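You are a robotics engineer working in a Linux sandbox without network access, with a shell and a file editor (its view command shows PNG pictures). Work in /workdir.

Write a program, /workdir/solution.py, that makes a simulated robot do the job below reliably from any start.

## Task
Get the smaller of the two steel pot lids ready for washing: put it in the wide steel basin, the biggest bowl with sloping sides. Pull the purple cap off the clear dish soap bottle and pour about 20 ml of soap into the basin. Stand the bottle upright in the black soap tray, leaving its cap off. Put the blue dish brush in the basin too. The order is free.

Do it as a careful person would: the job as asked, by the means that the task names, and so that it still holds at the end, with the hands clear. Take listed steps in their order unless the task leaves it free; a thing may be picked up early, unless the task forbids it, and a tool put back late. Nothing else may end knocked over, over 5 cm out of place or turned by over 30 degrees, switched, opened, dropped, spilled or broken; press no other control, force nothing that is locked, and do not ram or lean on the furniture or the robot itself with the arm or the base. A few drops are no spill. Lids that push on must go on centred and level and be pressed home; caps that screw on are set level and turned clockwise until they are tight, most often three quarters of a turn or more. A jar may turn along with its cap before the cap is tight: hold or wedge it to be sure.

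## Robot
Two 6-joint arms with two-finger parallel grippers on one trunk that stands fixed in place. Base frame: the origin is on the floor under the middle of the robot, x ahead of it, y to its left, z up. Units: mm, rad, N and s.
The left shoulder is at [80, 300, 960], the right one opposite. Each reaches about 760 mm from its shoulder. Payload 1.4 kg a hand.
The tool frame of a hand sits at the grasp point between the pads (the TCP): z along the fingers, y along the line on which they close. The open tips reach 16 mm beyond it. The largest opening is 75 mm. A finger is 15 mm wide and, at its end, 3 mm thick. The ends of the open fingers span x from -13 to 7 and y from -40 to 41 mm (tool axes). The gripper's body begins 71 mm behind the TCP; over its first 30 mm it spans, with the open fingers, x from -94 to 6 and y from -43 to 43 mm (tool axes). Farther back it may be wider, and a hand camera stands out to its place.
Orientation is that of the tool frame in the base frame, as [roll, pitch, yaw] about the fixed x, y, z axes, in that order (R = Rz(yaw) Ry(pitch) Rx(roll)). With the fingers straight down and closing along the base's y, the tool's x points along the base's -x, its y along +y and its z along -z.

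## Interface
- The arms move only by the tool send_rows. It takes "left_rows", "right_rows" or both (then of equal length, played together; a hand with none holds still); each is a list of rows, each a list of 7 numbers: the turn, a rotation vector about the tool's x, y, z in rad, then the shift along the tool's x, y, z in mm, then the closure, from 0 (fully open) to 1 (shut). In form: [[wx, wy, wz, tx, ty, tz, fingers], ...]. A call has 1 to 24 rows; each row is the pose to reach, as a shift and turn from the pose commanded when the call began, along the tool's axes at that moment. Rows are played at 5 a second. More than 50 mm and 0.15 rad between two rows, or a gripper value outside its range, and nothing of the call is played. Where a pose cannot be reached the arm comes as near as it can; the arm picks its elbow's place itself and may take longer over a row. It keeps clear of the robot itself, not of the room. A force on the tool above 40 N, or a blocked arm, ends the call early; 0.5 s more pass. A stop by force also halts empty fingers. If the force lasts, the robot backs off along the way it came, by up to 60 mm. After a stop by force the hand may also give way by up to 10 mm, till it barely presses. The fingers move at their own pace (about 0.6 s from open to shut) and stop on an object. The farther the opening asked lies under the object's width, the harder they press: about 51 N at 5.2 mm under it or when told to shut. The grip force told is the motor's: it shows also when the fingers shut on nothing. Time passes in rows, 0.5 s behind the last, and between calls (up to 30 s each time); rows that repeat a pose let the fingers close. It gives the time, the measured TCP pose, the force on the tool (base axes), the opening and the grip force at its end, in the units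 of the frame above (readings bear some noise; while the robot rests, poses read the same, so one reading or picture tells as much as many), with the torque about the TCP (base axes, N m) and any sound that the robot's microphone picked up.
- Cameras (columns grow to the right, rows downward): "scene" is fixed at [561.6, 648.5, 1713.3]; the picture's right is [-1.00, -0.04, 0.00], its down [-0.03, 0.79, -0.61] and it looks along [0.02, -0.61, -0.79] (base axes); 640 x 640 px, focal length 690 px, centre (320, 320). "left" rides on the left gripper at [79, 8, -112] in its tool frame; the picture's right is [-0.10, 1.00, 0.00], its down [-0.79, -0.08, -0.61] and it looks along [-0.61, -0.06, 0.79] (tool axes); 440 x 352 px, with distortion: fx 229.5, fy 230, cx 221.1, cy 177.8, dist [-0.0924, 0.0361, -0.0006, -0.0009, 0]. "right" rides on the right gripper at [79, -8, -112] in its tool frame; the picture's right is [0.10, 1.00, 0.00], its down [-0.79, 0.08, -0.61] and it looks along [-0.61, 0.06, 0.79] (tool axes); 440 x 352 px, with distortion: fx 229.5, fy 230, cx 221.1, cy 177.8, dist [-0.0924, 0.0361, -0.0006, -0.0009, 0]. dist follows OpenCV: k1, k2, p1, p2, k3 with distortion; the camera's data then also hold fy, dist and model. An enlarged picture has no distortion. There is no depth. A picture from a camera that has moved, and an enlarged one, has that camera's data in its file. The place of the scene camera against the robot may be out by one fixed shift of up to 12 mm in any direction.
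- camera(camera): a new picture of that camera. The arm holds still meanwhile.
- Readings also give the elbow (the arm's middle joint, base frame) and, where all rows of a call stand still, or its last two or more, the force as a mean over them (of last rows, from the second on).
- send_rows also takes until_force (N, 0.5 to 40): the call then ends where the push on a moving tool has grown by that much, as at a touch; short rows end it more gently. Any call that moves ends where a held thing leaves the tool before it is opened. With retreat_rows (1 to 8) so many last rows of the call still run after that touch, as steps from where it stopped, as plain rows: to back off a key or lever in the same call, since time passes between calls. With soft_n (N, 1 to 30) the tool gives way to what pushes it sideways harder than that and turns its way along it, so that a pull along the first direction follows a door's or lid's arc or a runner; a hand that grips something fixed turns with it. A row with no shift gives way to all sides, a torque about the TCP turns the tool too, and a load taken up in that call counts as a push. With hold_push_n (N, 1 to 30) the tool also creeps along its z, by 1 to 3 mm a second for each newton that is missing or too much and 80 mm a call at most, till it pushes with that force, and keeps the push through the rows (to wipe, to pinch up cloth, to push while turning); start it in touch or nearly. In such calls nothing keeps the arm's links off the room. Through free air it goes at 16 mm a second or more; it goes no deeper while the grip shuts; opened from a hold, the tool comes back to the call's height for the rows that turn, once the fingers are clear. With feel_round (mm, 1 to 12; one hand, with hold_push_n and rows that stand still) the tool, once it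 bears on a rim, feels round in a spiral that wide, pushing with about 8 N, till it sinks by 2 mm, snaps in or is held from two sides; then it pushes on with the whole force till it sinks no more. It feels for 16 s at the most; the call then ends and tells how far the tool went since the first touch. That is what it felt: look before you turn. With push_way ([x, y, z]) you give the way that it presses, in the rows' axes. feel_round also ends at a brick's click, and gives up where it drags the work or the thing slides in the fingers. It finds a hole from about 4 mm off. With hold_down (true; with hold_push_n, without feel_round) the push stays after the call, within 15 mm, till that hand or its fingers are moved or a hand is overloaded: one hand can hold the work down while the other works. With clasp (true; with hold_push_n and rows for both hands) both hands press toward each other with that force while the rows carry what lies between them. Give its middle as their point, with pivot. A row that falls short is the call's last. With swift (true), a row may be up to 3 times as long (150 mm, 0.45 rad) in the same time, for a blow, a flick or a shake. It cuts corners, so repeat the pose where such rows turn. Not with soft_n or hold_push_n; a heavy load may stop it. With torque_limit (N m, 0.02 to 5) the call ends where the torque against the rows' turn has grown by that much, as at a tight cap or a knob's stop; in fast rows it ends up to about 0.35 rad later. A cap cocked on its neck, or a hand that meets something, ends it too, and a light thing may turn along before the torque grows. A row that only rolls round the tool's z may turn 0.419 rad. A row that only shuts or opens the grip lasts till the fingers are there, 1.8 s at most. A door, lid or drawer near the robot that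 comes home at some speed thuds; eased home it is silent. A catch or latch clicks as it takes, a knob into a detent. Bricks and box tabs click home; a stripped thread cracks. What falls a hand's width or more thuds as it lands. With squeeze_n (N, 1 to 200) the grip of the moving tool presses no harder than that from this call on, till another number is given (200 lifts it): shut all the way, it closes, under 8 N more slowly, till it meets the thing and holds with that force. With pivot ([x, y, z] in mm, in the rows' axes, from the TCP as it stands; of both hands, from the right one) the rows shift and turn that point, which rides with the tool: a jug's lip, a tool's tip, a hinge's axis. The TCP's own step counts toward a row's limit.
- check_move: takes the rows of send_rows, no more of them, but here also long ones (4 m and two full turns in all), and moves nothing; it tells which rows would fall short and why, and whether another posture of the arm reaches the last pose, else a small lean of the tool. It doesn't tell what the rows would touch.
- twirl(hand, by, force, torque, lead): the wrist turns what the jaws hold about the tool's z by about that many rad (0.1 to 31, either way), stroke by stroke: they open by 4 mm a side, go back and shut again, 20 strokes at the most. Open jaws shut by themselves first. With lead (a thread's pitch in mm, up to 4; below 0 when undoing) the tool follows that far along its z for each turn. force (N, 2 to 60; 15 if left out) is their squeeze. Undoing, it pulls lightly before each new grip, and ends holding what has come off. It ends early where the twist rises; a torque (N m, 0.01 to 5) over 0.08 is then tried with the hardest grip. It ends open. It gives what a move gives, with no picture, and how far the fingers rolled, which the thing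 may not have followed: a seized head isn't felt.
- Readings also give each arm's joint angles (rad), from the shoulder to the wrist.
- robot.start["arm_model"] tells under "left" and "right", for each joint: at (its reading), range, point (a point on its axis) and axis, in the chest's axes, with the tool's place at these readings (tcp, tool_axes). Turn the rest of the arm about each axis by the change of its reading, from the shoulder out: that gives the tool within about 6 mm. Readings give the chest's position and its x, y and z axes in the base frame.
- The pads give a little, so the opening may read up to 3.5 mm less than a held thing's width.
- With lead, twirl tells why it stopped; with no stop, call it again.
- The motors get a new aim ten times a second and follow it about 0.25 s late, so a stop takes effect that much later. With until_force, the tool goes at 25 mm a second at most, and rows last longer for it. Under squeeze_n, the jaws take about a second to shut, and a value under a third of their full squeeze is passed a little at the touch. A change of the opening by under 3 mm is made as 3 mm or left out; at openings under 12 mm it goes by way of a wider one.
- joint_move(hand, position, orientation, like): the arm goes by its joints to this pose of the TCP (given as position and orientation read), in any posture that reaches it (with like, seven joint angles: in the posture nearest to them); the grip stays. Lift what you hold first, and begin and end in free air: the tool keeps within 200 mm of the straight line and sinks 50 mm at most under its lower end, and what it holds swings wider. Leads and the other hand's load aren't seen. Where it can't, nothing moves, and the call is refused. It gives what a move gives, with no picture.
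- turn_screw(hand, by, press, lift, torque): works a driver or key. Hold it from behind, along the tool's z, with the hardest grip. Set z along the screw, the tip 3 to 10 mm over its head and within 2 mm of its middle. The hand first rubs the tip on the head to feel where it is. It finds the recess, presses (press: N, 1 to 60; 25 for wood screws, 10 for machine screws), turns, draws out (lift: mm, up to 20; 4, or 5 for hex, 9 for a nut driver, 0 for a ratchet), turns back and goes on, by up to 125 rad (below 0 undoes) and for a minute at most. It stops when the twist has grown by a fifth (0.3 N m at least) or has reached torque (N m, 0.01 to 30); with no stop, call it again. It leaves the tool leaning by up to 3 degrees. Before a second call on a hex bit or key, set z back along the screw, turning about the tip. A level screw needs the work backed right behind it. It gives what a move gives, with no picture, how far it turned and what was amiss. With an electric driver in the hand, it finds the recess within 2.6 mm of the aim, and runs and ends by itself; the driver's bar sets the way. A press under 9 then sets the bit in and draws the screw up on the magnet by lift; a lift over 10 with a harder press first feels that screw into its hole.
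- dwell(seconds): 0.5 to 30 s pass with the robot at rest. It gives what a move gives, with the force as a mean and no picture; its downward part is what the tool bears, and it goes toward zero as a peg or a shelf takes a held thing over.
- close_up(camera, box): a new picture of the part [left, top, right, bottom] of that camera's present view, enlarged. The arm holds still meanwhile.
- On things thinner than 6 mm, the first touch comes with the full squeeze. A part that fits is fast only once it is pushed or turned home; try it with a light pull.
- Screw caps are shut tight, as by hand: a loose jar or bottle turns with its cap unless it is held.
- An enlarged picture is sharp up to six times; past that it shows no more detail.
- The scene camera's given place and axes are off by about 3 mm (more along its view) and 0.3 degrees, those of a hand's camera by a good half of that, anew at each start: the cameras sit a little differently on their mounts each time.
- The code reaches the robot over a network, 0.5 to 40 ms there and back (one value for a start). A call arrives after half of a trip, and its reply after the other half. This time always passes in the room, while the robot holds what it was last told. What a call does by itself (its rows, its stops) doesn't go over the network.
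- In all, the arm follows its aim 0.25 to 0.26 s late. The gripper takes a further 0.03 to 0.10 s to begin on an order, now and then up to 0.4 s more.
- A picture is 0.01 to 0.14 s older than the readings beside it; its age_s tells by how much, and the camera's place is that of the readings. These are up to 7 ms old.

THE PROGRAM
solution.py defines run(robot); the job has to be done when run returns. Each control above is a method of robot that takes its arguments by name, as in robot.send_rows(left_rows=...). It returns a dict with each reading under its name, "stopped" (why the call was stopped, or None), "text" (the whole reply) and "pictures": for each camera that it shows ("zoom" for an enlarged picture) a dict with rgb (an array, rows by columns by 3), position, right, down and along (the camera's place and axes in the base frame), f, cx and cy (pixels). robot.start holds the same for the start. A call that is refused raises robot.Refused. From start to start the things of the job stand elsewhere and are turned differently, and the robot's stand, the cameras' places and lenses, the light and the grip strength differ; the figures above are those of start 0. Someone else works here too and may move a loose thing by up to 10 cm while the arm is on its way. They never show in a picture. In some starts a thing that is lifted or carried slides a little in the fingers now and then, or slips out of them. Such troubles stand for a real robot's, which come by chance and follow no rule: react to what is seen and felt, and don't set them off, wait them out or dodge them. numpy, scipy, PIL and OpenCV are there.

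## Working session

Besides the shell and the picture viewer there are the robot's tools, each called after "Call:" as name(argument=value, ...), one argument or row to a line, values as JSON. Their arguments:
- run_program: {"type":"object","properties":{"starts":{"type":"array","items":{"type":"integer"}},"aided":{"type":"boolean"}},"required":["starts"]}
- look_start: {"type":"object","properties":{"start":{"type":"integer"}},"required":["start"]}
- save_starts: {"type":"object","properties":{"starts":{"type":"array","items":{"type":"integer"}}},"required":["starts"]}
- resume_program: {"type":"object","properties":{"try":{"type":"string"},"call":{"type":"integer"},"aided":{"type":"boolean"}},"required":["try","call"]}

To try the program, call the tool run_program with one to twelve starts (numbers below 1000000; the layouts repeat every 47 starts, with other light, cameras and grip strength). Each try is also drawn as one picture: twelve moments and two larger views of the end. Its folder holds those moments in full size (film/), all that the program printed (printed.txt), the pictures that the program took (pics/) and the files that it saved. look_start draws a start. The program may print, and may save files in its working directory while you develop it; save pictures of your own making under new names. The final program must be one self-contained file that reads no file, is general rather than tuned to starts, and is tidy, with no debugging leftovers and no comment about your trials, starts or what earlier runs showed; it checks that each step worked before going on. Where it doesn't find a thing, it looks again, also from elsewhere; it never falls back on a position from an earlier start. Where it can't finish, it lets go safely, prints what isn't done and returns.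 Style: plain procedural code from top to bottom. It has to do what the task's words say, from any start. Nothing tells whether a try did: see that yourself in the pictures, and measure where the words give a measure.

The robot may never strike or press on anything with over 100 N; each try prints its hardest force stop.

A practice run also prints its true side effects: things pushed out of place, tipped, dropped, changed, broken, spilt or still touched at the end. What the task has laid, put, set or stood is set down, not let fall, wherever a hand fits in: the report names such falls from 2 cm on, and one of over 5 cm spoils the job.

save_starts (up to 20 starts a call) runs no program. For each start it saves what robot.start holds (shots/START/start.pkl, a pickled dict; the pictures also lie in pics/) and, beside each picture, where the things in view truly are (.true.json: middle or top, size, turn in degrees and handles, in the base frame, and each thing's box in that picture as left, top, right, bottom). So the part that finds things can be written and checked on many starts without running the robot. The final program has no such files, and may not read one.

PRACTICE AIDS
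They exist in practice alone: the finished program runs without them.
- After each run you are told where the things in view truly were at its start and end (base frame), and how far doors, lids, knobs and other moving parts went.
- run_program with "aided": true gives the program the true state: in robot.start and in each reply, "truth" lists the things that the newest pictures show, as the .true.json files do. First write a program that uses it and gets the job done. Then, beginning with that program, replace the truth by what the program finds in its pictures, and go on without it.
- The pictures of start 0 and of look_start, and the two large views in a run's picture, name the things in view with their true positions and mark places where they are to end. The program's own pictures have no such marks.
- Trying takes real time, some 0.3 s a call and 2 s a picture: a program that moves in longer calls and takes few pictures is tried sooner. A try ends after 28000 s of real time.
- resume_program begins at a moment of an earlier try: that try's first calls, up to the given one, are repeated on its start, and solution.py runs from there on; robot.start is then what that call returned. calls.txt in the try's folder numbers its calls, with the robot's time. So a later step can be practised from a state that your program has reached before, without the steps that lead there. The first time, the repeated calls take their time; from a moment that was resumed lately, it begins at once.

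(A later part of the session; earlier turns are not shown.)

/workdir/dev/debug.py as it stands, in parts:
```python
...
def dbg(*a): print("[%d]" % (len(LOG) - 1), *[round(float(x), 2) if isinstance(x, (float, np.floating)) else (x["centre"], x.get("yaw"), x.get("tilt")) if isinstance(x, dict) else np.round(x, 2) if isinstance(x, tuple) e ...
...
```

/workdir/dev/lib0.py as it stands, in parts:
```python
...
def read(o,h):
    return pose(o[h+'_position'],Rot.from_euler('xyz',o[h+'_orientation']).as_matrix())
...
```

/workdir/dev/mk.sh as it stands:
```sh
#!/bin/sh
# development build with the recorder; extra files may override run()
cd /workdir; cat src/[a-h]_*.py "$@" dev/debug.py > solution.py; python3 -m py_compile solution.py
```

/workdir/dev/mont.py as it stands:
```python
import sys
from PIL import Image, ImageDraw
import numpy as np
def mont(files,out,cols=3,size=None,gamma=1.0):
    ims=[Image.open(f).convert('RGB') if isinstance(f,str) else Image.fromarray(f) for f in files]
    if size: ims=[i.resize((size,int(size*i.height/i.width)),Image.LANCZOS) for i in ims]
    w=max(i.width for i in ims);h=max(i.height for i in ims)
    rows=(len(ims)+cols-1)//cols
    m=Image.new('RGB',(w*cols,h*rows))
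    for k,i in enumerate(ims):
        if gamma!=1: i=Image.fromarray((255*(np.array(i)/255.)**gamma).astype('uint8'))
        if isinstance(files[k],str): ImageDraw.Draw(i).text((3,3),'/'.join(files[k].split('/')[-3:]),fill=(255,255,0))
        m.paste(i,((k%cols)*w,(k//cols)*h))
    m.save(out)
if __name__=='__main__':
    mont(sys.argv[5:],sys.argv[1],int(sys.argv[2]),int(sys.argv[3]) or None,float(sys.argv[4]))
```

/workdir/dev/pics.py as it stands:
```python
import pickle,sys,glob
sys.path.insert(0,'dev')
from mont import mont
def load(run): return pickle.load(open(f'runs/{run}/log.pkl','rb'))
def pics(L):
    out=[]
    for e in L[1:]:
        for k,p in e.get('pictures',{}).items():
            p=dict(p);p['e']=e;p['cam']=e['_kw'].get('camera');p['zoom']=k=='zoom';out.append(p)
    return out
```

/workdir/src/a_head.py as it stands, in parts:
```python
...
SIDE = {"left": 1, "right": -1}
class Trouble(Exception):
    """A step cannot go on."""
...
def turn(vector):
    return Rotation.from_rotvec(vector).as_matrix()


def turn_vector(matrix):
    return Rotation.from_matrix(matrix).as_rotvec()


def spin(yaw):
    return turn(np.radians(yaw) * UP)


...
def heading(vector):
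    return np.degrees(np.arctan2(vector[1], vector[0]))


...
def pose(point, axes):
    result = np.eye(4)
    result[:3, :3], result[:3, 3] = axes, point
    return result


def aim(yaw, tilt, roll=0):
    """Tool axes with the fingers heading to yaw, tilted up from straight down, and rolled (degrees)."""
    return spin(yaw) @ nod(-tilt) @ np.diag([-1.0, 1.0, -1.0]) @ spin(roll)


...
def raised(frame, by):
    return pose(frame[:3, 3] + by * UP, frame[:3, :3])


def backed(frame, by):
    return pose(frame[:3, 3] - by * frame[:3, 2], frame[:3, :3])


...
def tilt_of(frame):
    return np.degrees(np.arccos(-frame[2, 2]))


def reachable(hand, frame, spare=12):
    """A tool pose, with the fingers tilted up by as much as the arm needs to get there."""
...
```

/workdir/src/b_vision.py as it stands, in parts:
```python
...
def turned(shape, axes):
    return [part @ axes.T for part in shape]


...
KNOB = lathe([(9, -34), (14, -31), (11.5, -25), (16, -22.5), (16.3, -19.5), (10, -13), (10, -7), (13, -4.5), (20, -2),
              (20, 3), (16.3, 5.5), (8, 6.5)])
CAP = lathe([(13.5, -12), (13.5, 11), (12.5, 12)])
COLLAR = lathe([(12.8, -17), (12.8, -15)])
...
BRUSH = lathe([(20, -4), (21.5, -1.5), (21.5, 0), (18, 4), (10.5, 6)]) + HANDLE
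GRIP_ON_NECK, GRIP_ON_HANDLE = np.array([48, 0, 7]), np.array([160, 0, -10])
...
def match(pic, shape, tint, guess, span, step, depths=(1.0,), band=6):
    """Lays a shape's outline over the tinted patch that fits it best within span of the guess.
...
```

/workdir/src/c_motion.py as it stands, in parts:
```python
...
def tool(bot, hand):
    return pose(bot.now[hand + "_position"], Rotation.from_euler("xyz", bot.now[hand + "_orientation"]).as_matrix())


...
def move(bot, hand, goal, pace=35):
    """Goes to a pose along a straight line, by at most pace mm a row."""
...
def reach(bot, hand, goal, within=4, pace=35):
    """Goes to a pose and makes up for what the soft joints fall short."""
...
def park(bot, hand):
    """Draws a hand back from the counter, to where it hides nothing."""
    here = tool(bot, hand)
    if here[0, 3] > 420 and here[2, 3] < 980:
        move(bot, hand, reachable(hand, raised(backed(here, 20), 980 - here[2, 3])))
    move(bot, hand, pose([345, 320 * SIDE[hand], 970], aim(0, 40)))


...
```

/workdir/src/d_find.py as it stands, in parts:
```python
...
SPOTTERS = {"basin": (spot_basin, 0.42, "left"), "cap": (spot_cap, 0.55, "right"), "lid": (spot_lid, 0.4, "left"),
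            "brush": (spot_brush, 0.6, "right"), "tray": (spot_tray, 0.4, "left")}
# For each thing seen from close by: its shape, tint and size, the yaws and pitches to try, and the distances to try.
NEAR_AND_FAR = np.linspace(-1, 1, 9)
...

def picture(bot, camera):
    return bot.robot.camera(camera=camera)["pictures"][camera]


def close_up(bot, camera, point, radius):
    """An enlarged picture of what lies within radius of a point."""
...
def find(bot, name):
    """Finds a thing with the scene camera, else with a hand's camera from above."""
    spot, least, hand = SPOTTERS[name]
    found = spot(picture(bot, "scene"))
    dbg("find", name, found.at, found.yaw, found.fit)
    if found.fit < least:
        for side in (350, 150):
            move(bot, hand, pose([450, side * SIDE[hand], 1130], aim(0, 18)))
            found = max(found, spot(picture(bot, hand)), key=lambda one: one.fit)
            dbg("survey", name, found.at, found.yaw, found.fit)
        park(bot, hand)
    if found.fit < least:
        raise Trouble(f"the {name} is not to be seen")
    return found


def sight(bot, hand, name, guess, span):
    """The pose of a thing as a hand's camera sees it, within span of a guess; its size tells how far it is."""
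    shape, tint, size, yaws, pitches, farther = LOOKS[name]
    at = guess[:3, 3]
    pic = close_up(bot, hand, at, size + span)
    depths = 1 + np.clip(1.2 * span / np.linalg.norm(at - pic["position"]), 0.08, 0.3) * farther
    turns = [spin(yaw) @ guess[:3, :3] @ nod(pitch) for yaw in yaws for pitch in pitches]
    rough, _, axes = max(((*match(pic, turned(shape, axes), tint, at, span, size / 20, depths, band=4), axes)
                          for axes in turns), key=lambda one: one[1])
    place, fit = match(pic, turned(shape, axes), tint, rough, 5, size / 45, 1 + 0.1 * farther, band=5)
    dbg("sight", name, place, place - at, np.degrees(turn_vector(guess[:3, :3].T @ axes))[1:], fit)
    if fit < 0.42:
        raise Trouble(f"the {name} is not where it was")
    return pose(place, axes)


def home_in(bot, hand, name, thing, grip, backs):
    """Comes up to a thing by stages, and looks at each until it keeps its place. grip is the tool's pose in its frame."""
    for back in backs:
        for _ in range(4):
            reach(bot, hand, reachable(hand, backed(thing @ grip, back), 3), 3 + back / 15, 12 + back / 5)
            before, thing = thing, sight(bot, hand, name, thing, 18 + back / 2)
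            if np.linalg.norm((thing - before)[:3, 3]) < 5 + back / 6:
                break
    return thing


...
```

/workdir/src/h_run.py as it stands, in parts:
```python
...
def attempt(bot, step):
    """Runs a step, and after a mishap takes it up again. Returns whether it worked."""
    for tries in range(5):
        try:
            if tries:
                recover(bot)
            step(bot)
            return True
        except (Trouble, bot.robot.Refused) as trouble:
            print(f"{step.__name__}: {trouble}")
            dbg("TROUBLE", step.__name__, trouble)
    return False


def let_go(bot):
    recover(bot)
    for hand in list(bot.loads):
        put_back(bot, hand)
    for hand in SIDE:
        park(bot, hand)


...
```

```bash
cd /workdir; grep -a "brush" runs/031_start54/dbg.txt | head -8; grep -ah "sight brush" runs/03[01]*/dbg.txt | awk 'NR<=14' ; python3 - <<'EOF'
import sys,pickle;sys.path.insert(0,'dev');sys.path.insert(0,'.')
import numpy as np, solution as S
from scipy.spatial.transform import Rotation as R
np.set_printoptions(precision=1,suppress=True)
O=pickle.load(open('/tmp/sights.pkl','rb'))
o=[o for o in O if (o['run'],o['n'])==('031_start54',172)][0]
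pic=o['pic'];at=o['at'];T=R.from_euler('xyz',o['e']['right_orientation']).as_matrix();h=S.heading(T[:,2]);print(h,at,pic['position'],[t for t in o['e']['truth'] if t['name']=='dish brush'])
for y in range(-12,13,3):
    pl,f=S.match(pic,S.turned(S.BRUSH,S.spin(h+y)),S.bluish,at,83,35/20,1+0.3*S.NEAR_AND_FAR,band=4)
    pl2,f2=S.match(pic,S.turned(S.BRUSH,S.spin(h+y)),S.bluish,pl,5,35/45,1+0.1*S.NEAR_AND_FAR,band=5)
    print(y,pl-at,round(f,2),pl2-at,round(f2,2))
EOF
```

```text
[169] find brush [579.5 -99.  885. ] 2.0 0.93
[172] sight brush [570.  -70.7 909. ] [-9.5 28.2 24. ] [ 0. -9.] 0.41
[172] TROUBLE brush_to_basin the brush is not where it was
[177] find brush [579.6 -98.9 885. ] 2.0 0.93
[180] sight brush [566.7 -70.9 911.6] [-12.9  28.   26.6] [ 0. -9.] 0.41
[180] TROUBLE brush_to_basin the brush is not where it was
[185] find brush [579.5 -98.9 885. ] 2.0 0.93
[188] sight brush [569.1 -70.5 909.8] [-10.4  28.4  24.8] [ 0. -9.] 0.42
[162] sight brush [ 576.6 -131.3  879.4] [ 7.8  3.3 -5.6] [0. 0.] 0.72
[164] sight brush [ 582.5 -133.9  880.5] [ 5.8 -2.6  1.1] [0. 0.] 0.67
[166] sight brush [ 582.8 -134.8  883.1] [ 0.4 -0.9  2.7] [0. 0.] 0.65
[170] sight brush [ 581.6 -135.5  886.3] [-1.2 -0.7  3.2] [0. 6.] 0.61
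[164] sight brush [ 577.6 -180.2  882.3] [ 7.6 -4.6 -2.7] [0. 0.] 0.8
[166] sight brush [ 582.7 -180.7  881.7] [ 5.1 -0.5 -0.6] [0. 0.] 0.75
[168] sight brush [ 580.2 -177.9  884.5] [-2.4  2.8  2.9] [ 0. -3.] 0.7
[170] sight brush [ 577.3 -177.4  887.1] [-2.9  0.4  2.5] [0. 6.] 0.67
[261] sight brush [ 529.2 -120.2  898.3] [ 0.3 13.  13.3] [ 0. -3.] 0.75
[263] sight brush [ 528.9 -122.8  896.6] [-0.3 -2.6 -1.7] [0. 3.] 0.91
[265] sight brush [ 528.9 -127.2  896.1] [-0.  -4.4 -0.4] [0. 0.] 0.87
[267] sight brush [ 529.5 -128.9  896.7] [ 0.6 -1.7  0.6] [0. 3.] 0.75
[233] sight brush [ 630.1 -178.   884.9] [17.4 -4.3 -0.1] [0. 0.] 0.78
[235] sight brush [ 633.4 -182.3  885. ] [ 3.3 -4.3  0.1] [0. 0.] 0.82
2.5445969889517217 [579.5 -98.9 885. ] [ 393.8 -113.5 1008.3] [{'name': 'dish brush', 'centre': [670.0, -80.0, 880.0], 'size': [250.0, 50.0, 39.0], 'yaw': -180.0, 'tilt': 0, 'foot_top_z': [860.0, 899.0], 'handles': [[735.0, -79.0, 873.0]]}]
-12 [ 4.7 32.4 16.1] 0.9 [-8.2 28.  22.9] 0.42
-9 [ 5.6 30.  14.9] 0.91 [-13.5  28.4  27. ] 0.44
-6 [14.3 29.4 10.1] 0.72 [-6.3 29.5 22.1] 0.67
-3 [ 63.7  37.2 -21. ] 0.61 [ 79.5  46.3 -35.5] 0.22
0 [ 63.3  34.  -22. ] 0.54 [38.4 34.5 -5.7] 0.4
3 [ 62.5  30.9 -23.6] 0.42 [ 70.2  38.1 -25.9] 0.42
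6 [-3.  28.5 20.6] 0.42 [-7.7 27.6 22.6] 0.5
9 [-4.1 28.6 21.3] 0.43 [-7.9 27.9 22.8] 0.49
12 [-5.1 28.5 21.9] 0.43 [-8.4 27.9 23.1] 0.52
```

```bash
cd /workdir; python3 - <<'EOF'
s=open('src/d_find.py').read()
a=s.index('# For each thing seen from close by'); b=s.index('def picture(')
s=s[:a]+'''# For each thing seen from close by: its shape, tint and size, the turns about its own axes to try, and the distances.
NEAR_AND_FAR = np.linspace(-1, 1, 9)
ROLLS = [(roll, 0, 0) for roll in range(-9, 10, 3)]
LOOKS = {"cap": (CAP + COLLAR, purple, 20, ROLLS, NEAR_AND_FAR),
         "lid": (KNOB, dark, 25, ROLLS, NEAR_AND_FAR),
         "brush": (BRUSH, bluish, 35, [(0, 0, yaw) for yaw in range(-12, 13, 3)], NEAR_AND_FAR),
         "handle": ([part - GRIP_ON_HANDLE for part in BRUSH], bluish, 45,
                    [(0, pitch, yaw) for pitch in range(-8, 9, 4) for yaw in range(-9, 10, 3)], np.array([-0.12, 0, 0.12]))}


'''+s[b:]
a=s.index('def sight('); b=s.index('def home_in(')
s=s[:a]+'''def sight(bot, hand, name, guess, span):
    """The pose of a thing as a hand's camera sees it, within span of a guess; its size tells how far it is."""
    shape, tint, size, angles, farther = LOOKS[name]
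    place, turns = guess[:3, 3], guess[:3, :3] @ turn(np.radians(angles))
    pic = close_up(bot, hand, place, size + span)
    depth = np.clip(1.2 * span / np.linalg.norm(place - pic["position"]), 0.08, 0.3)

    def best(tries, within, deeper, step, band):
        return max(((*match(pic, turned(shape, axes), tint, place, within, step, 1 + deeper * farther, band), axes)
                    for axes in tries), key=lambda one: one[1])

    place, _, _ = best(turns[::2], span, depth, size / 20, 4)
    place, _, axes = best(turns, 8, 0.1, size / 25, 4)
    place, fit, _ = best([axes], 5, 0.1, size / 45, 5)
    dbg("sight", name, place, place - guess[:3, 3], np.degrees(turn_vector(guess[:3, :3].T @ axes)), fit)
    if fit < 0.42:
        raise Trouble(f"the {name} is not where it was")
    return pose(place, axes)


'''+s[b:]
open('src/d_find.py','w').write(s)
EOF
dev/mk.sh; cat > dev/sightall.py <<'EOF'
import sys,pickle,time;sys.path.insert(0,'dev');sys.path.insert(0,'.')
import numpy as np, solution as S
from scipy.spatial.transform import Rotation as R
np.set_printoptions(precision=0,suppress=True)
O=pickle.load(open('/tmp/sights.pkl','rb'))
name=sys.argv[1];runs=sys.argv[2].split(',')
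got=[]
S.dbg=lambda *a: got.append(a)
last=None;t0=time.time();k=0
for o in O:
    if o['name']!=name or not any(o['run'].startswith(r) for r in runs): continue
    h=o['hand'];T=R.from_euler('xyz',o['e'][h+'_orientation']).as_matrix();yaw=S.heading(T[:,2])+(180 if name=='handle' else 0)
    S.close_up=lambda *a:o['pic']
    back=np.linalg.norm(o['at']-o['e'][h+'_position']);span=18+back/2
    try: S.sight(None,h,name,S.pose(o['at'],S.spin(yaw)),span)
    except S.Trouble: pass
    g=got[-1];k+=1
    if o['run']!=last: print();print(o['run'],end=' ');last=o['run']
    print('| %s %.2f>%.2f d%.0f t%s'%(h[0],o['fit'],g[-1],np.linalg.norm(g[2]-o['place']),','.join('%.0f'%a for a in g[4] if abs(a)>.5) or 0),end=' ',flush=True)
print((time.time()-t0)/k)
EOF
(python3 dev/sightall.py cap 031 > /tmp/o1; python3 dev/sightall.py brush 031 >>/tmp/o1) & (python3 dev/sightall.py lid 030,031_start4,031_start50,031_start51,031_start52 > /tmp/o2;  python3 dev/sightall.py handle 031 >>/tmp/o2); wait; cat /tmp/o1 /tmp/o2
```

```text
031_start48 | r 0.52>0.79 d2 t6 | r 0.59>0.79 d1 t6 | r 0.43>0.68 d18 t9 | r 0.42>0.66 d18 t9 | r 0.40>0.53 d27 t9 | r 0.53>0.77 d1 t6 | r 0.59>0.79 d1 t6 | r 0.40>0.68 d19 t9 | r 0.52>0.77 d1 t6 | r 0.60>0.79 d1 t6 | r 0.43>0.67 d16 t9 | r 0.49>0.66 d0 t9 | r 0.49>0.70 d1 t9 | l 0.74>0.84 d0 t6 | l 0.80>0.86 d0 t3 | l 0.76>0.83 d0 t3 
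031_start50 | r 0.82>0.84 d0 t3 | r 0.83>0.85 d0 t3 | r 0.72>0.73 d0 t3 | r 0.70>0.71 d0 t3 | l 0.88>0.88 d0 t0 | l 0.86>0.86 d0 t0 
031_start51 | r 0.81>0.81 d0 t0 | r 0.69>0.70 d0 t0 | r 0.69>0.69 d0 t0 | l 0.88>0.88 d0 t0 | l 0.83>0.84 d0 t0 
031_start52 | r 0.79>0.85 d0 t3 | r 0.67>0.74 d1 t3 | r 0.69>0.75 d0 t3 | l 0.84>0.87 d0 t-3 | l 0.79>0.85 d0 t-3 
031_start54 | r 0.77>0.76 d1 t3 | r 0.78>0.79 d0 t3 | r 0.68>0.68 d0 t0 | r 0.69>0.70 d0 t0 | l 0.89>0.89 d0 t0 | l 0.79>0.84 d0 t-3 
031_start59 | r 0.78>0.81 d0 t3 | r 0.68>0.71 d0 t3 | r 0.69>0.69 d0 t3 | l 0.85>0.85 d0 t0 | l 0.85>0.85 d0 t0 1.1502626496692037

031_start48 | r 0.64>0.80 d2 t-3 | r 0.84>0.83 d0 t3 | r 0.81>0.82 d0 t0 | r 0.76>0.76 d0 t0 
031_start50 | r 0.64>0.78 d3 t0 | r 0.68>0.71 d0 t-3 | r 0.67>0.67 d0 t-3 | r 0.64>0.65 d1 t3 
031_start51 | r 0.87>0.88 d0 t0 | r 0.86>0.86 d1 t0 | r 0.76>0.77 d0 t0 | r 0.68>0.69 d1 t3 
031_start52 | r 0.61>0.85 d8 t-6 | r 0.91>0.89 d0 t6 | r 0.85>0.89 d0 t0 | r 0.78>0.78 d1 t-3 
031_start54 | r 0.41>0.85 d2 t-3 | r 0.41>0.84 d6 t-3 | r 0.42>0.85 d3 t-3 | r 0.41>0.83 d2 t-3 | r 0.42>0.85 d0 t-3 
031_start59 | r 0.55>0.78 d6 t-6 | r 0.91>0.91 d0 t6 | r 0.93>0.96 d1 t0 | r 0.88>0.87 d1 t-3 | r 0.81>0.82 d0 t0 1.5175237655639648

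030_start2 | l 0.63>0.67 d2 t-3 | l 0.70>0.68 d4 t-3 | l 0.66>0.64 d1 t-3 | l 0.70>0.69 d2 t-3 
030_start58 | l 0.64>0.58 d21 t3 | l 0.68>0.65 d3 t0 | l 0.67>0.64 d4 t0 | l 0.72>0.68 d3 t3 | l 0.75>0.74 d3 t0 
030_start6 | l 0.54>0.55 d31 t3 | l 0.57>0.57 d4 t6 | l 0.60>0.61 d4 t6 | l 0.54>0.59 d1 t3 | l 0.64>0.63 d3 t3 
030_start60 | l 0.56>0.56 d32 t0 | l 0.59>0.63 d2 t0 | l 0.57>0.59 d0 t0 | l 0.65>0.67 d1 t0 | l 0.57>0.60 d1 t0 | l 0.63>0.61 d1 t0 | l 0.55>0.57 d0 t0 | l 0.62>0.63 d2 t0 | l 0.62>0.65 d0 t0 | l 0.59>0.61 d1 t0 | l 0.66>0.65 d1 t0 | l 0.56>0.56 d0 t0 | l 0.61>0.59 d1 t0 | l 0.64>0.69 d2 t0 | l 0.59>0.63 d4 t0 | l 0.74>0.74 d0 t0 | l 0.70>0.72 d0 t0 
030_start71 | l 0.60>0.65 d2 t-3 | l 0.61>0.61 d1 t0 | l 0.70>0.74 d2 t0 | l 0.74>0.72 d1 t0 
030_start77 | l 0.61>0.69 d2 t0 | l 0.64>0.71 d1 t0 | l 0.63>0.68 d0 t0 | l 0.60>0.68 d5 t-3 
030_start8 | l 0.37>0.59 d105 t0 | l 0.36>0.59 d106 t0 | l 0.44>0.59 d13 t0 | l 0.43>0.59 d11 t0 | l 0.34>0.61 d105 t0 
030_start9 | l 0.51>0.57 d1 t0 | l 0.58>0.66 d2 t0 | l 0.52>0.62 d10 t0 | l 0.70>0.73 d2 t0 | l 0.70>0.75 d1 t0 
031_start48 | l 0.60>0.69 d19 t3 | l 0.62>0.70 d18 t3 | l 0.62>0.69 d17 t6 | l 0.64>0.69 d8 t6 | l 0.62>0.64 d2 t3 
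031_start50 | l 0.67>0.68 d0 t0 | l 0.68>0.68 d0 t0 | l 0.68>0.68 d0 t0 | l 0.72>0.73 d0 t0 | l 0.68>0.68 d0 t0 | l 0.68>0.68 d0 t0 | l 0.68>0.70 d0 t0 | l 0.68>0.68 d0 t0 | l 0.69>0.69 d0 t0 | l 0.71>0.71 d0 t0 | l 0.73>0.74 d0 t0 | l 0.68>0.69 d0 t0 | l 0.69>0.69 d0 t0 | l 0.66>0.67 d0 t0 
031_start51 | l 0.60>0.62 d2 t3 | l 0.60>0.59 d1 t3 | l 0.72>0.71 d1 t3 | l 0.66>0.68 d1 t3 
031_start52 | l 0.66>0.67 d0 t0 | l 0.65>0.65 d1 t0 | l 0.69>0.69 d0 t0 | l 0.72>0.73 d0 t0 1.4472832585635937

031_start48 | l 0.77>0.88 d3 t0 | l 0.85>0.85 d3 t3 | l 0.74>0.89 d7 t0 
031_start50 | l 0.89>0.87 d3 t4,-3 | l 0.92>0.92 d1 t4 | l 0.79>0.86 d5 t4,-6 
031_start51 | l 0.67>0.77 d3 t4,-6 | l 0.78>0.80 d2 t4,3 | l 0.85>0.89 d2 t4,-3 
031_start52 | l 0.73>0.80 d9 t3 | l 0.83>0.81 d1 t-3 | l 0.81>0.84 d1 t0 
031_start59 | l 0.92>0.92 d2 t4 | l 0.92>0.89 d1 t4 | l 0.94>0.94 d2 t4 1.9674893538157145
```

```bash
cd /workdir; python3 - <<'EOF'
def sub(f,a,b,n=1):
    s=open(f).read(); assert a in s,(f,a); open(f,'w').write(s.replace(a,b) if n==0 else s.replace(a,b,n))
sub('src/d_find.py','''        for side in (350, 150):
            move(bot, hand, pose([450, side * SIDE[hand], 1130], aim(0, 18)))
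''','''        for side, yaw in ((330, 0), (200, -35)):
            move(bot, hand, reachable(hand, pose([400, side * SIDE[hand], 1090], aim(yaw * SIDE[hand], 20))))
''')
sub('src/d_find.py','''    """Comes up to a thing by stages, and looks at each until it keeps its place. grip is the tool's pose in its frame."""
    for back in backs:
        for _ in range(4):
            reach(bot, hand, reachable(hand, backed(thing @ grip, back), 3), 3 + back / 15, 12 + back / 5)
''','''    """Comes up to a thing by stages, and looks at each until it keeps its place. grip is the tool's pose in its frame.

    After each mishap the hand looks from higher up.
    """
    for back in backs:
        for _ in range(4):
            vantage = raised(backed(thing @ grip, back), bot.mishaps * back / 10)
            reach(bot, hand, reachable(hand, vantage, 3), 3 + back / 15, 12 + back / 5)
''')
sub('src/h_run.py','''    for tries in range(5):
        try:
            if tries:
''','''    for bot.mishaps in range(5):
        try:
            if bot.mishaps:
''')
EOF
cat > dev/x.py <<'EOF'


def run(robot):
    bot = SimpleNamespace(robot=robot, now=robot.start, closure={hand: 0.0 for hand in SIDE}, loads={}, touched=set(),
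                          offset={hand: np.zeros(3) for hand in SIDE})
    bot.first = {hand: tool(bot, hand) for hand in SIDE}
    let_go(bot)
    ref = {name: find(bot, name) for name in SPOTTERS}
    for hand in SIDE:
        for side, yaw in ((330, 0), (200, -35)):
            move(bot, hand, reachable(hand, pose([400, side * SIDE[hand], 1090], aim(yaw * SIDE[hand], 20))))
            pic = picture(bot, hand)
            for name, (spot, least, h) in SPOTTERS.items():
                if h == hand or name == "tray":
                    f = spot(pic)
                    dbg(hand, side, tilt_of(tool(bot, hand)), name, f.at - ref[name].at, f.yaw - ref[name].yaw, f.fit, least)
        park(bot, hand)
EOF
dev/mk.sh dev/x.py; ls runs | grep -E "start24|start71"; tail -3 runs/*_start24/printed.txt
```

```text
015_start24
016_start24
017_start24
030_start71tail: option used in invalid context -- 3
```

Call:
run_program(
  starts=[14,16],
  aided=true,
)

```text
start 14: the program ran to its end; ended at 30 s after 20 calls; force stops 0; side effects: none; picture: runs/034_start14/film.png
truly, at the start (base frame, mm): small steel lid middle [682.0, 385.0, 887.0], turned 65.0 degrees; steel basin middle [640.0, 110.0, 905.0], turned -180.0 degrees; dish soap bottle middle [600.0, -70.0, 942.0], turned 180.0 degrees; black soap tray top [620.0, -270.0, 863.0], turned 180.0 degrees; dish brush middle [620.0, -130.0, 880.0], turned -180.0 degrees; soap tray middle [625.0, -269.0, 877.0], turned 180.0 degrees; scouring pad middle [646.0, -279.0, 870.0]; bottle cap middle [600.0, -70.0, 1015.0], turned 180.0 degrees; kitchen scale middle [650.0, 730.0, 869.0], turned -90.0 degrees; steel tumbler middle [810.0, -400.0, 911.0], turned 180.0 degrees; top drawer middle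 [779.0, -145.0, 724.0], slid to -0.0 (shut 0.0, open 515.0)
truly, at the end (base frame, mm): small steel lid middle [682.0, 385.0, 887.0], turned 65.0 degrees; steel basin middle [640.0, 110.0, 905.0], turned -180.0 degrees; dish soap bottle middle [600.0, -70.0, 942.0], turned 180.0 degrees; black soap tray top [620.0, -270.0, 863.0], turned 180.0 degrees; dish brush middle [620.0, -130.0, 880.0], turned -180.0 degrees; soap tray middle [625.0, -269.0, 877.0], turned 180.0 degrees; scouring pad middle [646.0, -279.0, 870.0]; bottle cap middle [600.0, -70.0, 1015.0], turned 180.0 degrees
truly, parts that move: top drawer slides from 0 (shut) to 515 (open) mm: -0 at the start, -0 to -0 on the way, -0 at the end; kitchen scale tare button slides from 0 (shut) to 2 (open) mm: -0 at the start, -0 to -0 on the way, -0 at the end

start 16: the program ran to its end; ended at 34 s after 23 calls; force stops 0; side effects: none; picture: runs/034_start16/film.png
truly, at the start (base frame, mm): small steel lid middle [741.0, 401.0, 887.0], turned -77.0 degrees; steel basin middle [690.0, 110.0, 905.0], turned -180.0 degrees; dish soap bottle middle [633.0, -58.0, 942.0], turned 7.0 degrees; black soap tray top [670.0, -270.0, 863.0], turned 180.0 degrees; dish brush middle [670.0, -130.0, 880.0], turned -180.0 degrees; soap tray middle [675.0, -269.0, 877.0], turned 180.0 degrees; scouring pad middle [696.0, -279.0, 870.0]; bottle cap middle [633.0, -58.0, 1015.0], turned 7.0 degrees
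truly, at the end (base frame, mm): small steel lid middle [741.0, 401.0, 887.0], turned -77.0 degrees; steel basin middle [690.0, 110.0, 905.0], turned -180.0 degrees; dish soap bottle middle [633.0, -58.0, 942.0], turned 7.0 degrees; black soap tray top [670.0, -270.0, 863.0], turned 180.0 degrees; dish brush middle [670.0, -130.0, 880.0], turned -180.0 degrees; soap tray middle [675.0, -269.0, 877.0], turned 180.0 degrees; scouring pad middle [696.0, -279.0, 870.0]; bottle cap middle [633.0, -58.0, 1015.0], turned 7.0 degrees
```

```bash
cd /workdir; dev/mk.sh; cat runs/034*/dbg.txt; for r in 015 016 017; do tail -n 4 runs/${r}_start24/printed.txt | cut -c1-200; done; python3 -c "
import sys;sys.path.insert(0,'dev')
from pics import *
P=[p for p in pics(load('034_start14')) if p['cam']!='scene']
mont([p['rgb'] for p in P],'view/a.png',4,300,1.0)
"
```

```text
[6] find basin [638. 100. 951.] 0 0.73
[7] find cap [ 599.8  -72.2 1015. ] 0 0.95
[8] find lid [676.8 370.2 908. ] 0 0.44
[9] find brush [ 522.2 -128.4  885. ] -2.0 0.93
[10] find tray [ 561.8 -289.8  863. ] 0.0 0.62
[12] left 330 25.5 basin [-18.  26.   0.] 0 0.39 0.42
[12] left 330 25.5 lid [-19.1   9.5   0. ] 0 0.53 0.4
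[12] left 330 25.5 tray [ 340.  1011.9    0. ] -90.0 0.14 0.4
[14] left 200 26.76 basin [-16.  20.   0.] 0 0.43 0.42
[14] left 200 26.76 lid [-14.    7.4   0. ] 0 0.52 0.4
[14] left 200 26.76 tray [11.6 81.3  0. ] -128.0 0.17 0.4
[17] right 330 26.01 cap [-54.8 -20.7   0. ] 0 0.64 0.55
[17] right 330 26.01 brush [-22.9 -15.5   0. ] 6.0 0.85 0.6
[17] right 330 26.01 tray [-18.   20.3   0. ] -6.0 0.35 0.4
[19] right 200 26.31 cap [ 5.3 28.5  0. ] 0 0.88 0.55
[19] right 200 26.31 brush [15.5  9.   0. ] 8.0 0.91 0.6
[19] right 200 26.31 tray [58.7 -1.4  0. ] 6.0 0.51 0.4
[9] find basin [690. 100. 951.] 0 0.78
[10] find cap [ 634.3  -60.8 1015. ] 0 0.93
[11] find lid [736.7 384.7 908. ] 0 0.44
[12] find brush [ 574.2 -130.   885. ] -2.0 0.94
[13] find tray [ 614.7 -287.6  863. ] 0.0 0.59
[15] left 330 25.9 basin [-2. 10.  0.] 0 0.36 0.42
[15] left 330 25.9 lid [16.9 15.   0. ] 0 0.48 0.4
[15] left 330 25.9 tray [ 543.6 1155.     0. ] 36.0 0.17 0.4
[17] left 200 26.3 basin [-2.  2.  0.] 0 0.34 0.42
[17] left 200 26.3 lid [13.9  6.8  0. ] 0 0.43 0.4
[17] left 200 26.3 tray [-51.9  80.1   0. ] 64.0 0.16 0.4
[20] right 330 26.01 cap [37.7 -0.7  0. ] 0 0.89 0.55
[20] right 330 26.01 brush [22.2  0.6  0. ] -10.0 0.75 0.6
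[20] right 330 26.01 tray [-10.6  -0.6   0. ] -6.0 0.52 0.4
[22] right 200 26.31 cap [ -4.4 -17.3   0. ] 0 0.86 0.55
[22] right 200 26.31 brush [-3.3 -5.1  0. ] -6.0 0.86 0.6
[22] right 200 26.31 tray [-37.7   8.5   0. ] -6.0 0.42 0.4
  [35] STOP stopped in row 3 (left hand): the held thing left the tool; the commanded pose is now the measured one
  File "solution.py", line 356, in play
    raise Trouble(f"the {hand} arm stopped: {bot.now['stopped']}")
<run_path>.Trouble: the right arm stopped: stopped in row 5 (right hand): the held thing left the tool; the commanded pose is now the measured one

10 36.1 25.5 54.1 [ 614.   -59.  1067.2] [612.0, -69.0, 976.0] 5
11 37.1 25.5 54.4 [ 609.8  -59.4 1079.5] [608.0, -69.0, 988.0] 5
12 38.1 25.5 54.4 [ 604.8  -59.4 1095.8] [603.0, -69.0, 1005.0] 5
13 39.0 25.5 54.1 [ 599.1  -61.6 1118. ] [599.0, -71.0, 1027.0] 4
```

View /workdir/view/a.png

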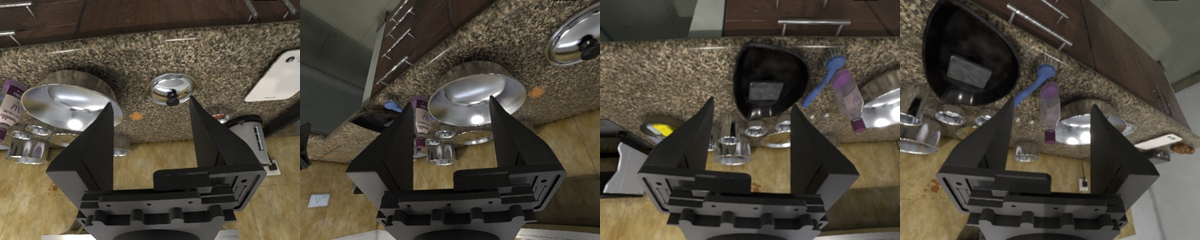

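Call:
run_program(
  starts=[59,54,14,16,18,19],
  aided=true,
)

```text
start 59: the program ran to its end; ended at 597 s after 472 calls; force stops 0; side effects: none; picture: runs/035_start59/film.png
truly, at the start (base frame, mm): small steel lid middle [793.0, 391.0, 887.0], turned 6.0 degrees; steel basin middle [690.0, 160.0, 905.0], turned -180.0 degrees; dish soap bottle middle [657.0, -16.0, 942.0], turned 175.0 degrees; black soap tray top [670.0, -220.0, 863.0], turned 180.0 degrees; dish brush middle [670.0, -80.0, 880.0], turned -180.0 degrees; soap tray middle [675.0, -219.0, 877.0], turned 180.0 degrees; scouring pad middle [696.0, -229.0, 870.0]; bottle cap middle [657.0, -16.0, 1015.0], turned 175.0 degrees
truly, at the end (base frame, mm): small steel lid middle [811.0, 393.0, 887.0], turned 5.0 degrees; steel basin middle [685.0, 165.0, 905.0], turned 176.0 degrees; dish soap bottle middle [623.0, -239.0, 945.0], turned -150.0 degrees; black soap tray top [670.0, -220.0, 863.0], turned -180.0 degrees; dish brush middle [658.0, 196.0, 929.0], turned -21.0 degrees; bottle cap middle [634.0, 483.0, 872.0], turned -8.0 degrees; soap tray middle [675.0, -219.0, 877.0], turned -180.0 degrees; scouring pad middle [696.0, -229.0, 870.0]
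truly, parts that move: top drawer slides from 0 (shut) to 515 (open) mm: -0 at the start, -0 to -0 on the way, -0 at the end; second drawer slides from 0 (shut) to 515 (open) mm: 0 at the start, 0 to 0 on the way, 0 at the end; right low cupboard door turns from 0 (shut) to 108 (open) degrees: 0 at the start, 0 to 0 on the way, 0 at the end
lid_to_basin: the left hand does not get to its place
lid_to_basin: the lid is beyond the left arm's reach
lid_to_basin: the lid is beyond the left arm's reach
lid_to_basin: the lid is beyond the left arm's reach
lid_to_basin: the lid is beyond the left arm's reach
Not done: put the lid in the basin

start 54: the program ran to its end; ended at 344 s after 220 calls; force stops 0; side effects: none; picture: runs/035_start54/film.png
truly, at the start (base frame, mm): small steel lid middle [723.0, 396.0, 887.0], turned -8.0 degrees; steel basin middle [690.0, 160.0, 905.0], turned -180.0 degrees; dish soap bottle middle [650.0, -20.0, 942.0], turned 180.0 degrees; dish brush middle [670.0, -80.0, 880.0], turned -180.0 degrees; soap tray middle [675.0, -219.0, 877.0], turned 180.0 degrees; scouring pad middle [696.0, -229.0, 870.0]; kitchen scale tare button middle [614.0, 725.0, 879.0], slid to -0.0 (shut 0.0, open 2.0); bottle cap middle [650.0, -20.0, 1015.0], turned 180.0 degrees
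truly, at the end (base frame, mm): small steel lid middle [679.0, 165.0, 895.0], turned -32.0 degrees; steel basin middle [682.0, 164.0, 905.0], turned 176.0 degrees; dish soap bottle middle [616.0, -227.0, 945.0], turned -150.0 degrees; black soap tray top [670.0, -220.0, 863.0], turned 180.0 degrees; dish brush middle [659.0, 199.0, 932.0], turned -17.0 degrees; bottle cap middle [637.0, 489.0, 872.0], turned -6.0 degrees; soap tray middle [675.0, -219.0, 877.0], turned 180.0 degrees; scouring pad middle [696.0, -229.0, 870.0]
truly, parts that move: kitchen scale tare button slides from 0 (shut) to 2 (open) mm: -0 at the start, -0 to -0 on the way, -0 at the end; top drawer slides from 0 (shut) to 515 (open) mm: -0 at the start, -0 to -0 on the way, -0 at the end; second drawer slides from 0 (shut) to 515 (open) mm: 0 at the start, 0 to 0 on the way, 0 at the end; right low cupboard door turns from 0 (shut) to 108 (open) degrees: 0 at the start, 0 to 0 on the way, 0 at the end

start 14: the program ran to its end; ended at 234 s after 166 calls; force stops 0; side effects: none; picture: runs/035_start14/film.png
truly, at the start (base frame, mm): small steel lid middle [682.0, 385.0, 887.0], turned 65.0 degrees; steel basin middle [640.0, 110.0, 905.0], turned -180.0 degrees; dish soap bottle middle [600.0, -70.0, 942.0], turned 180.0 degrees; black soap tray top [620.0, -270.0, 863.0], turned 180.0 degrees; dish brush middle [620.0, -130.0, 880.0], turned -180.0 degrees; soap tray middle [625.0, -269.0, 877.0], turned 180.0 degrees; scouring pad middle [646.0, -279.0, 870.0]; bottle cap middle [600.0, -70.0, 1015.0], turned 180.0 degrees; kitchen scale middle [650.0, 730.0, 869.0], turned -90.0 degrees; steel tumbler middle [810.0, -400.0, 911.0], turned 180.0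 degrees; top drawer middle [779.0, -145.0, 724.0], slid to -0.0 (shut 0.0, open 515.0)
truly, at the end (base frame, mm): small steel lid middle [643.0, 107.0, 895.0], turned 39.0 degrees; steel basin middle [647.0, 105.0, 905.0], turned 180.0 degrees; dish soap bottle middle [604.0, -53.0, 942.0], turned -173.0 degrees; black soap tray top [620.0, -270.0, 863.0], turned 180.0 degrees; dish brush middle [620.0, -130.0, 880.0], turned -180.0 degrees; soap tray middle [625.0, -269.0, 877.0], turned 180.0 degrees; bottle cap middle [584.0, 480.0, 872.0], turned -7.0 degrees; scouring pad middle [646.0, -279.0, 870.0]
truly, parts that move: top drawer slides from 0 (shut) to 515 (open) mm: -0 at the start, -0 to -0 on the way, -0 at the end; second drawer slides from 0 (shut) to 515 (open) mm: 0 at the start, 0 to 0 on the way, 0 at the end; kettle switch turns from 0 (shut) to 14 (open) degrees: 0 at the start, 0 to 0 on the way, 0 at the end; right low cupboard door turns from 0 (shut) to 108 (open) degrees: 0 at the start, 0 to 0 on the way, 0 at the end
pour: the bottle has slipped
pour: the bottle is not in the hand
pour: the bottle is not in the hand
pour: the bottle is not in the hand
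pour: the bottle is not in the hand
stand_bottle: the bottle is not in the hand
stand_bottle: the bottle is not in the hand
stand_bottle: the bottle is not in the hand
stand_bottle: the bottle is not in the hand
stand_bottle: the bottle is not in the hand
Not done: pour the soap
Not done: stand the bottle in the tray
Not done: put the brush in the basin

start 16: the program ran to its end; ended at 384 s after 284 calls; force stops 0; side effects: dish brush was let fall 2 cm into its place; picture: runs/035_start16/film.png
truly, at the start (base frame, mm): small steel lid middle [741.0, 401.0, 887.0], turned -77.0 degrees; steel basin middle [690.0, 110.0, 905.0], turned -180.0 degrees; dish soap bottle middle [633.0, -58.0, 942.0], turned 7.0 degrees; black soap tray top [670.0, -270.0, 863.0], turned 180.0 degrees; dish brush middle [670.0, -130.0, 880.0], turned -180.0 degrees; soap tray middle [675.0, -269.0, 877.0], turned 180.0 degrees; scouring pad middle [696.0, -279.0, 870.0]; bottle cap middle [633.0, -58.0, 1015.0], turned 7.0 degrees
truly, at the end (base frame, mm): small steel lid middle [677.0, 114.0, 895.0], turned -104.0 degrees; steel basin middle [681.0, 113.0, 905.0], turned -180.0 degrees; dish soap bottle middle [628.0, -307.0, 945.0], turned 27.0 degrees; black soap tray top [671.0, -273.0, 863.0], turned 180.0 degrees; dish brush middle [651.0, 150.0, 933.0], turned -8.0 degrees; bottle cap middle [631.0, 487.0, 872.0], turned 175.0 degrees; soap tray middle [676.0, -273.0, 877.0], turned 180.0 degrees; scouring pad middle [700.0, -281.0, 870.0]
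truly, parts that move: top drawer slides from 0 (shut) to 515 (open) mm: -0 at the start, -0 to -0 on the way, -0 at the end; second drawer slides from 0 (shut) to 515 (open) mm: 0 at the start, 0 to 0 on the way, 0 at the end; kettle switch turns from 0 (shut) to 14 (open) degrees: 0 at the start, 0 to 0 on the way, 0 at the end; right low cupboard door turns from 0 (shut) to 108 (open) degrees: 0 at the start, 0 to 0 on the way, 0 at the end
pull_cap: the bottle has slipped
lid_to_basin: the lid has been moved

start 18: the program ran to its end; ended at 346 s after 223 calls; force stops 0; side effects: none; picture: runs/035_start18/film.png
truly, at the start (base frame, mm): small steel lid middle [661.0, 435.0, 887.0], turned -167.0 degrees; steel basin middle [690.0, 110.0, 905.0], turned -180.0 degrees; dish soap bottle middle [688.0, -62.0, 942.0], turned -178.0 degrees; black soap tray top [670.0, -270.0, 863.0], turned 180.0 degrees; dish brush middle [670.0, -130.0, 880.0], turned -180.0 degrees; soap tray middle [675.0, -269.0, 877.0], turned 180.0 degrees; scouring pad middle [696.0, -279.0, 870.0]; bottle cap middle [688.0, -62.0, 1015.0], turned -178.0 degrees; kitchen scale middle [700.0, 730.0, 869.0], turned -90.0 degrees
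truly, at the end (base frame, mm): small steel lid middle [680.0, 118.0, 895.0], turned 160.0 degrees; steel basin middle [684.0, 116.0, 905.0], turned 176.0 degrees; dish soap bottle middle [618.0, -266.0, 945.0], turned -150.0 degrees; black soap tray top [670.0, -270.0, 863.0], turned 180.0 degrees; dish brush middle [664.0, 150.0, 933.0], turned -19.0 degrees; bottle cap middle [617.0, 303.0, 872.0], turned -23.0 degrees; soap tray middle [675.0, -269.0, 877.0], turned 180.0 degrees; scouring pad middle [696.0, -279.0, 870.0]
truly, parts that move: top drawer slides from 0 (shut) to 515 (open) mm: -0 at the start, -0 to -0 on the way, -0 at the end; second drawer slides from 0 (shut) to 515 (open) mm: 0 at the start, 0 to 0 on the way, 0 at the end; right low cupboard door turns from 0 (shut) to 108 (open) degrees: 0 at the start, 0 to 0 on the way, 0 at the end; kettle switch turns from 0 (shut) to 14 (open) degrees: 0 at the start, 0 to 0 on the way, 0 at the end

start 19: the program ran to its end; ended at 320 s after 219 calls; force stops 0; side effects: none; picture: runs/035_start19/film.png
truly, at the start (base frame, mm): small steel lid middle [611.0, 520.0, 887.0], turned -30.0 degrees; steel basin middle [640.0, 160.0, 905.0], turned -180.0 degrees; dish soap bottle middle [600.0, -20.0, 942.0], turned 180.0 degrees; black soap tray top [620.0, -220.0, 863.0], turned 180.0 degrees; dish brush middle [620.0, -80.0, 880.0], turned -180.0 degrees; soap tray middle [625.0, -219.0, 877.0], turned 180.0 degrees; scouring pad middle [646.0, -229.0, 870.0]; kitchen scale tare button middle [564.0, 725.0, 879.0], slid to -0.0 (shut 0.0, open 2.0); bottle cap middle [600.0, -20.0, 1015.0], turned 180.0 degrees; kitchen scale middle [650.0, 780.0, 869.0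], turned -90.0 degrees; steel tumbler middle [810.0, -350.0, 911.0], turned 180.0 degrees
truly, at the end (base frame, mm): small steel lid middle [633.0, 163.0, 895.0], turned -68.0 degrees; steel basin middle [637.0, 162.0, 905.0], turned 177.0 degrees; dish soap bottle middle [577.0, -238.0, 945.0], turned -148.0 degrees; black soap tray top [620.0, -220.0, 863.0], turned -180.0 degrees; dish brush middle [615.0, 188.0, 931.0], turned -19.0 degrees; soap tray middle [625.0, -219.0, 877.0], turned -180.0 degrees; scouring pad middle [648.0, -229.0, 870.0]
truly, parts that move: kitchen scale tare button slides from 0 (shut) to 2 (open) mm: -0 at the start, -0 to -0 on the way, -0 at the end; top drawer slides from 0 (shut) to 515 (open) mm: -0 at the start, -0 to -0 on the way, -0 at the end; second drawer slides from 0 (shut) to 515 (open) mm: 0 at the start, 0 to 0 on the way, 0 at the end; right low cupboard door turns from 0 (shut) to 108 (open) degrees: 0 at the start, 0 to 0 on the way, 0 at the end; kettle switch turns from 0 (shut) to 14 (open) degrees: 0 at the start, 0 to 0 on the way, 0 at the end
```

```bash
cd /workdir; sed -n '/find lid/,$p' runs/035_start59/dbg.txt | grep -av "level\|collar\|check basin" | sed -n '18,75p' | cut -c1-150; echo; grep -a -B12 -A3 TROUBLE runs/035_start14/dbg.txt | head -40 | cut -c1-150
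```

```text
[61] find basin [694. 162. 951.] 0 0.88
[75] tipped 98.5 97.97 ([744.0, 57.0, 1029.0], -139.0, 96)
[80] poured 2.1 gave 2.1 expected 4.0
[87] tipped 104.0 103.69 ([741.0, 60.0, 1036.0], -139.0, 102)
[92] poured 17.33 gave 15.23 expected 13.7
[94] find tray [ 618.  -241.3  863. ] 0.0 0.64
[96] tray again [-0.7  5.3  0. ] -2.0 0.59
[104] lower 28.01 [0.  5.3 8.1 4.1 0.5 0.9]
[106] down bottle ([625.0, -239.0, 945.0], -150.0, 1)
[113] find basin [694. 162. 951.] 0 0.88
[115] find lid [796.1 397.  908. ] 0 0.74
[117] sight lid [792.  398.1 957. ] [-4.1  1.1 49. ] [0. 0. 0.] 0.7
[120] sight lid [803.3 397.  927.8] [ 11.3  -1.1 -29.1] [0. 0. 0.] 0.68
[122] sight lid [802.1 393.5 926.1] [-1.2 -3.4 -1.7] [0. 0. 0.] 0.68
[125] sight lid [784.5 391.8 927.3] [-17.6  -1.7   1.2] [0. 0. 0.] 0.66
[128] sight lid [784.9 392.6 928.7] [0.4 0.8 1.4] [0. 0. 0.] 0.65
[130] sight lid [784.5 396.5 925.8] [-0.4  3.9 -2.9] [-3.  0.  0.] 0.65
[130] drag tilt 52.08
[140] lower 23.34 [ 0.   9.1  8.3  9.2 -0.5  0.7]
[141] touch 54.29 [ 3.7  1.3 -6.7] ([795.0, 391.0, 887.0], 6.0, 0)
[144] drag 54.44 [-104.8  -12.7   -6.2] ([795.0, 391.0, 887.0], 6.0, 0)
[149] find lid [797.5 397.7 908. ] 0 0.74
[151] sight lid [793.  398.2 951.2] [-4.5  0.5 43.2] [0. 0. 0.] 0.69
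[154] sight lid [804.9 396.5 925.9] [ 11.9  -1.6 -25.3] [0. 0. 0.] 0.68
[157] sight lid [803.6 393.5 924.9] [-1.3 -3.  -1. ] [0. 0. 0.] 0.68
[161] short left 6.46
[162] sight lid [787.9 392.5 931. ] [-15.7  -1.1   6. ] [0. 0. 0.] 0.67
[167] sight lid [786.3 395.9 929.3] [-1.6  3.4 -1.7] [0. 0. 0.] 0.65
[171] short left 8.73
[172] sight lid [785.6 394.9 924.1] [-0.6 -1.  -5.2] [-3.  0. -0.] 0.63
[172] drag tilt 52.08
[180] lower 24.51 [ 0.   8.  16.7  0.3 -0.8]
[181] touch 54.56 [ 5.6  1.7 -5.5] ([800.0, 392.0, 887.0], 6.0, 0)
[184] drag 54.46 [-104.7  -12.1   -6.7] ([799.0, 392.0, 887.0], 6.0, 0)
[189] find lid [801.7 398.2 908. ] 0 0.77
[193] short left 20.77
[194] sight lid [804.1 397.9 935.3] [ 2.4 -0.3 27.3] [0. 0. 0.] 0.68
[197] sight lid [807.3 397.3 927.8] [ 3.2 -0.6 -7.5] [0. 0. 0.] 0.68
[200] sight lid [791.4 396.2 927.2] [-16.   -1.1  -0.7] [0. 0. 0.] 0.67
[205] sight lid [788.9 395.3 925.4] [-2.5 -0.8 -1.8] [0. 0. 0.] 0.66
[210] sight lid [790.7 397.7 926.8] [1.8 2.4 1.4] [-3. -0. -0.] 0.66
[210] drag tilt 54.08
[216] lower 19.62 [ 0.  27.   0.1 -0.7]
[217] touch 53.36 [  0.7   0.9 -10.4] ([803.0, 392.0, 887.0], 6.0, 0)
[220] drag 52.96 [-109.2  -13.4  -10.9] ([802.0, 392.0, 887.0], 6.0, 0)
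[225] find lid [804.9 398.4 908. ] 0 0.78
[228] sight lid [796.  398.3 936. ] [-8.9 -0.1 28. ] [0. 0. 0.] 0.66
[230] sight lid [809.2 399.7 951.8] [13.2  1.4 15.7] [0. 0. 0.] 0.68
[232] sight lid [812.3 398.9 913.2] [  3.1  -0.8 -38.6] [-3.  0. -0.] 0.69
[235] sight lid [794.2 399.1 927.3] [-18.2   0.2  14.1] [0. 0. 0.] 0.67
[239] short left 32.57
[239] TROUBLE lid_to_basin the left hand does not get to its place
[243] find basin [694. 162. 951.] 0 0.88
[245] find lid [804.9 398.4 908. ] 0 0.78
[247] sight lid [800.9 398.9 952.1] [-4.1  0.4 44.1] [0. 0. 0.] 0.69
[250] sight lid [810.  397.1 928.5] [  9.1  -1.8 -23.5] [0. 0. 0.] 0.69
[253] sight lid [810.4 395.  925.7] [ 0.5 -2.2 -2.8] [0. 0. 0.] 0.68
[256] sight lid [794.7 394.2 929.7] [-15.7  -0.7   4. ] [-3.  0. -0.] 0.67

[65] find basin [640. 102. 951.] 0 0.68
[70] collar -29.25 2.19
[71] level -151.0 0.18
[74] check basin [-54. 114.   0.] 0.33
[78] check basin [  50. -118.    0.] 0.48
[82] check basin [-58. 114.   0.] 0.33
[85] tipped 98.5 98.59 ([716.0, -9.0, 1035.0], -136.0, 92)
[89] collar -29.5 2.06
[90] level -152.25 0.16
[90] poured 2.1 gave 2.1 expected 4.0
[93] check basin [  62. -116.    0.] 0.46
[97] check basin [-52. 118.   0.] 0.33
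[98] TROUBLE pour the bottle has slipped
[112] lower 63.4 [0.  4.1 3.9 5.5 5.3 3.3 8.7 6.3 7.8 6.1 4.2 0.1 0.6]
[114] down bottle ([603.0, -62.0, 943.0], -174.0, 6)
[117] TROUBLE pour the bottle is not in the hand
[117] TROUBLE pour the bottle is not in the hand
[117] TROUBLE pour the bottle is not in the hand
[117] TROUBLE pour the bottle is not in the hand
[117] TROUBLE stand_bottle the bottle is not in the hand
[117] TROUBLE stand_bottle the bottle is not in the hand
[117] TROUBLE stand_bottle the bottle is not in the hand
[117] TROUBLE stand_bottle the bottle is not in the hand
[117] TROUBLE stand_bottle the bottle is not in the hand
[120] find basin [642.  98. 951.] 0 0.71
[122] find lid [676.7 369.8 908. ] 0 0.45
[124] sight lid [693.5 386.9 895.3] [ 16.8  17.  -12.7] [0. 0. 0.] 0.63
```

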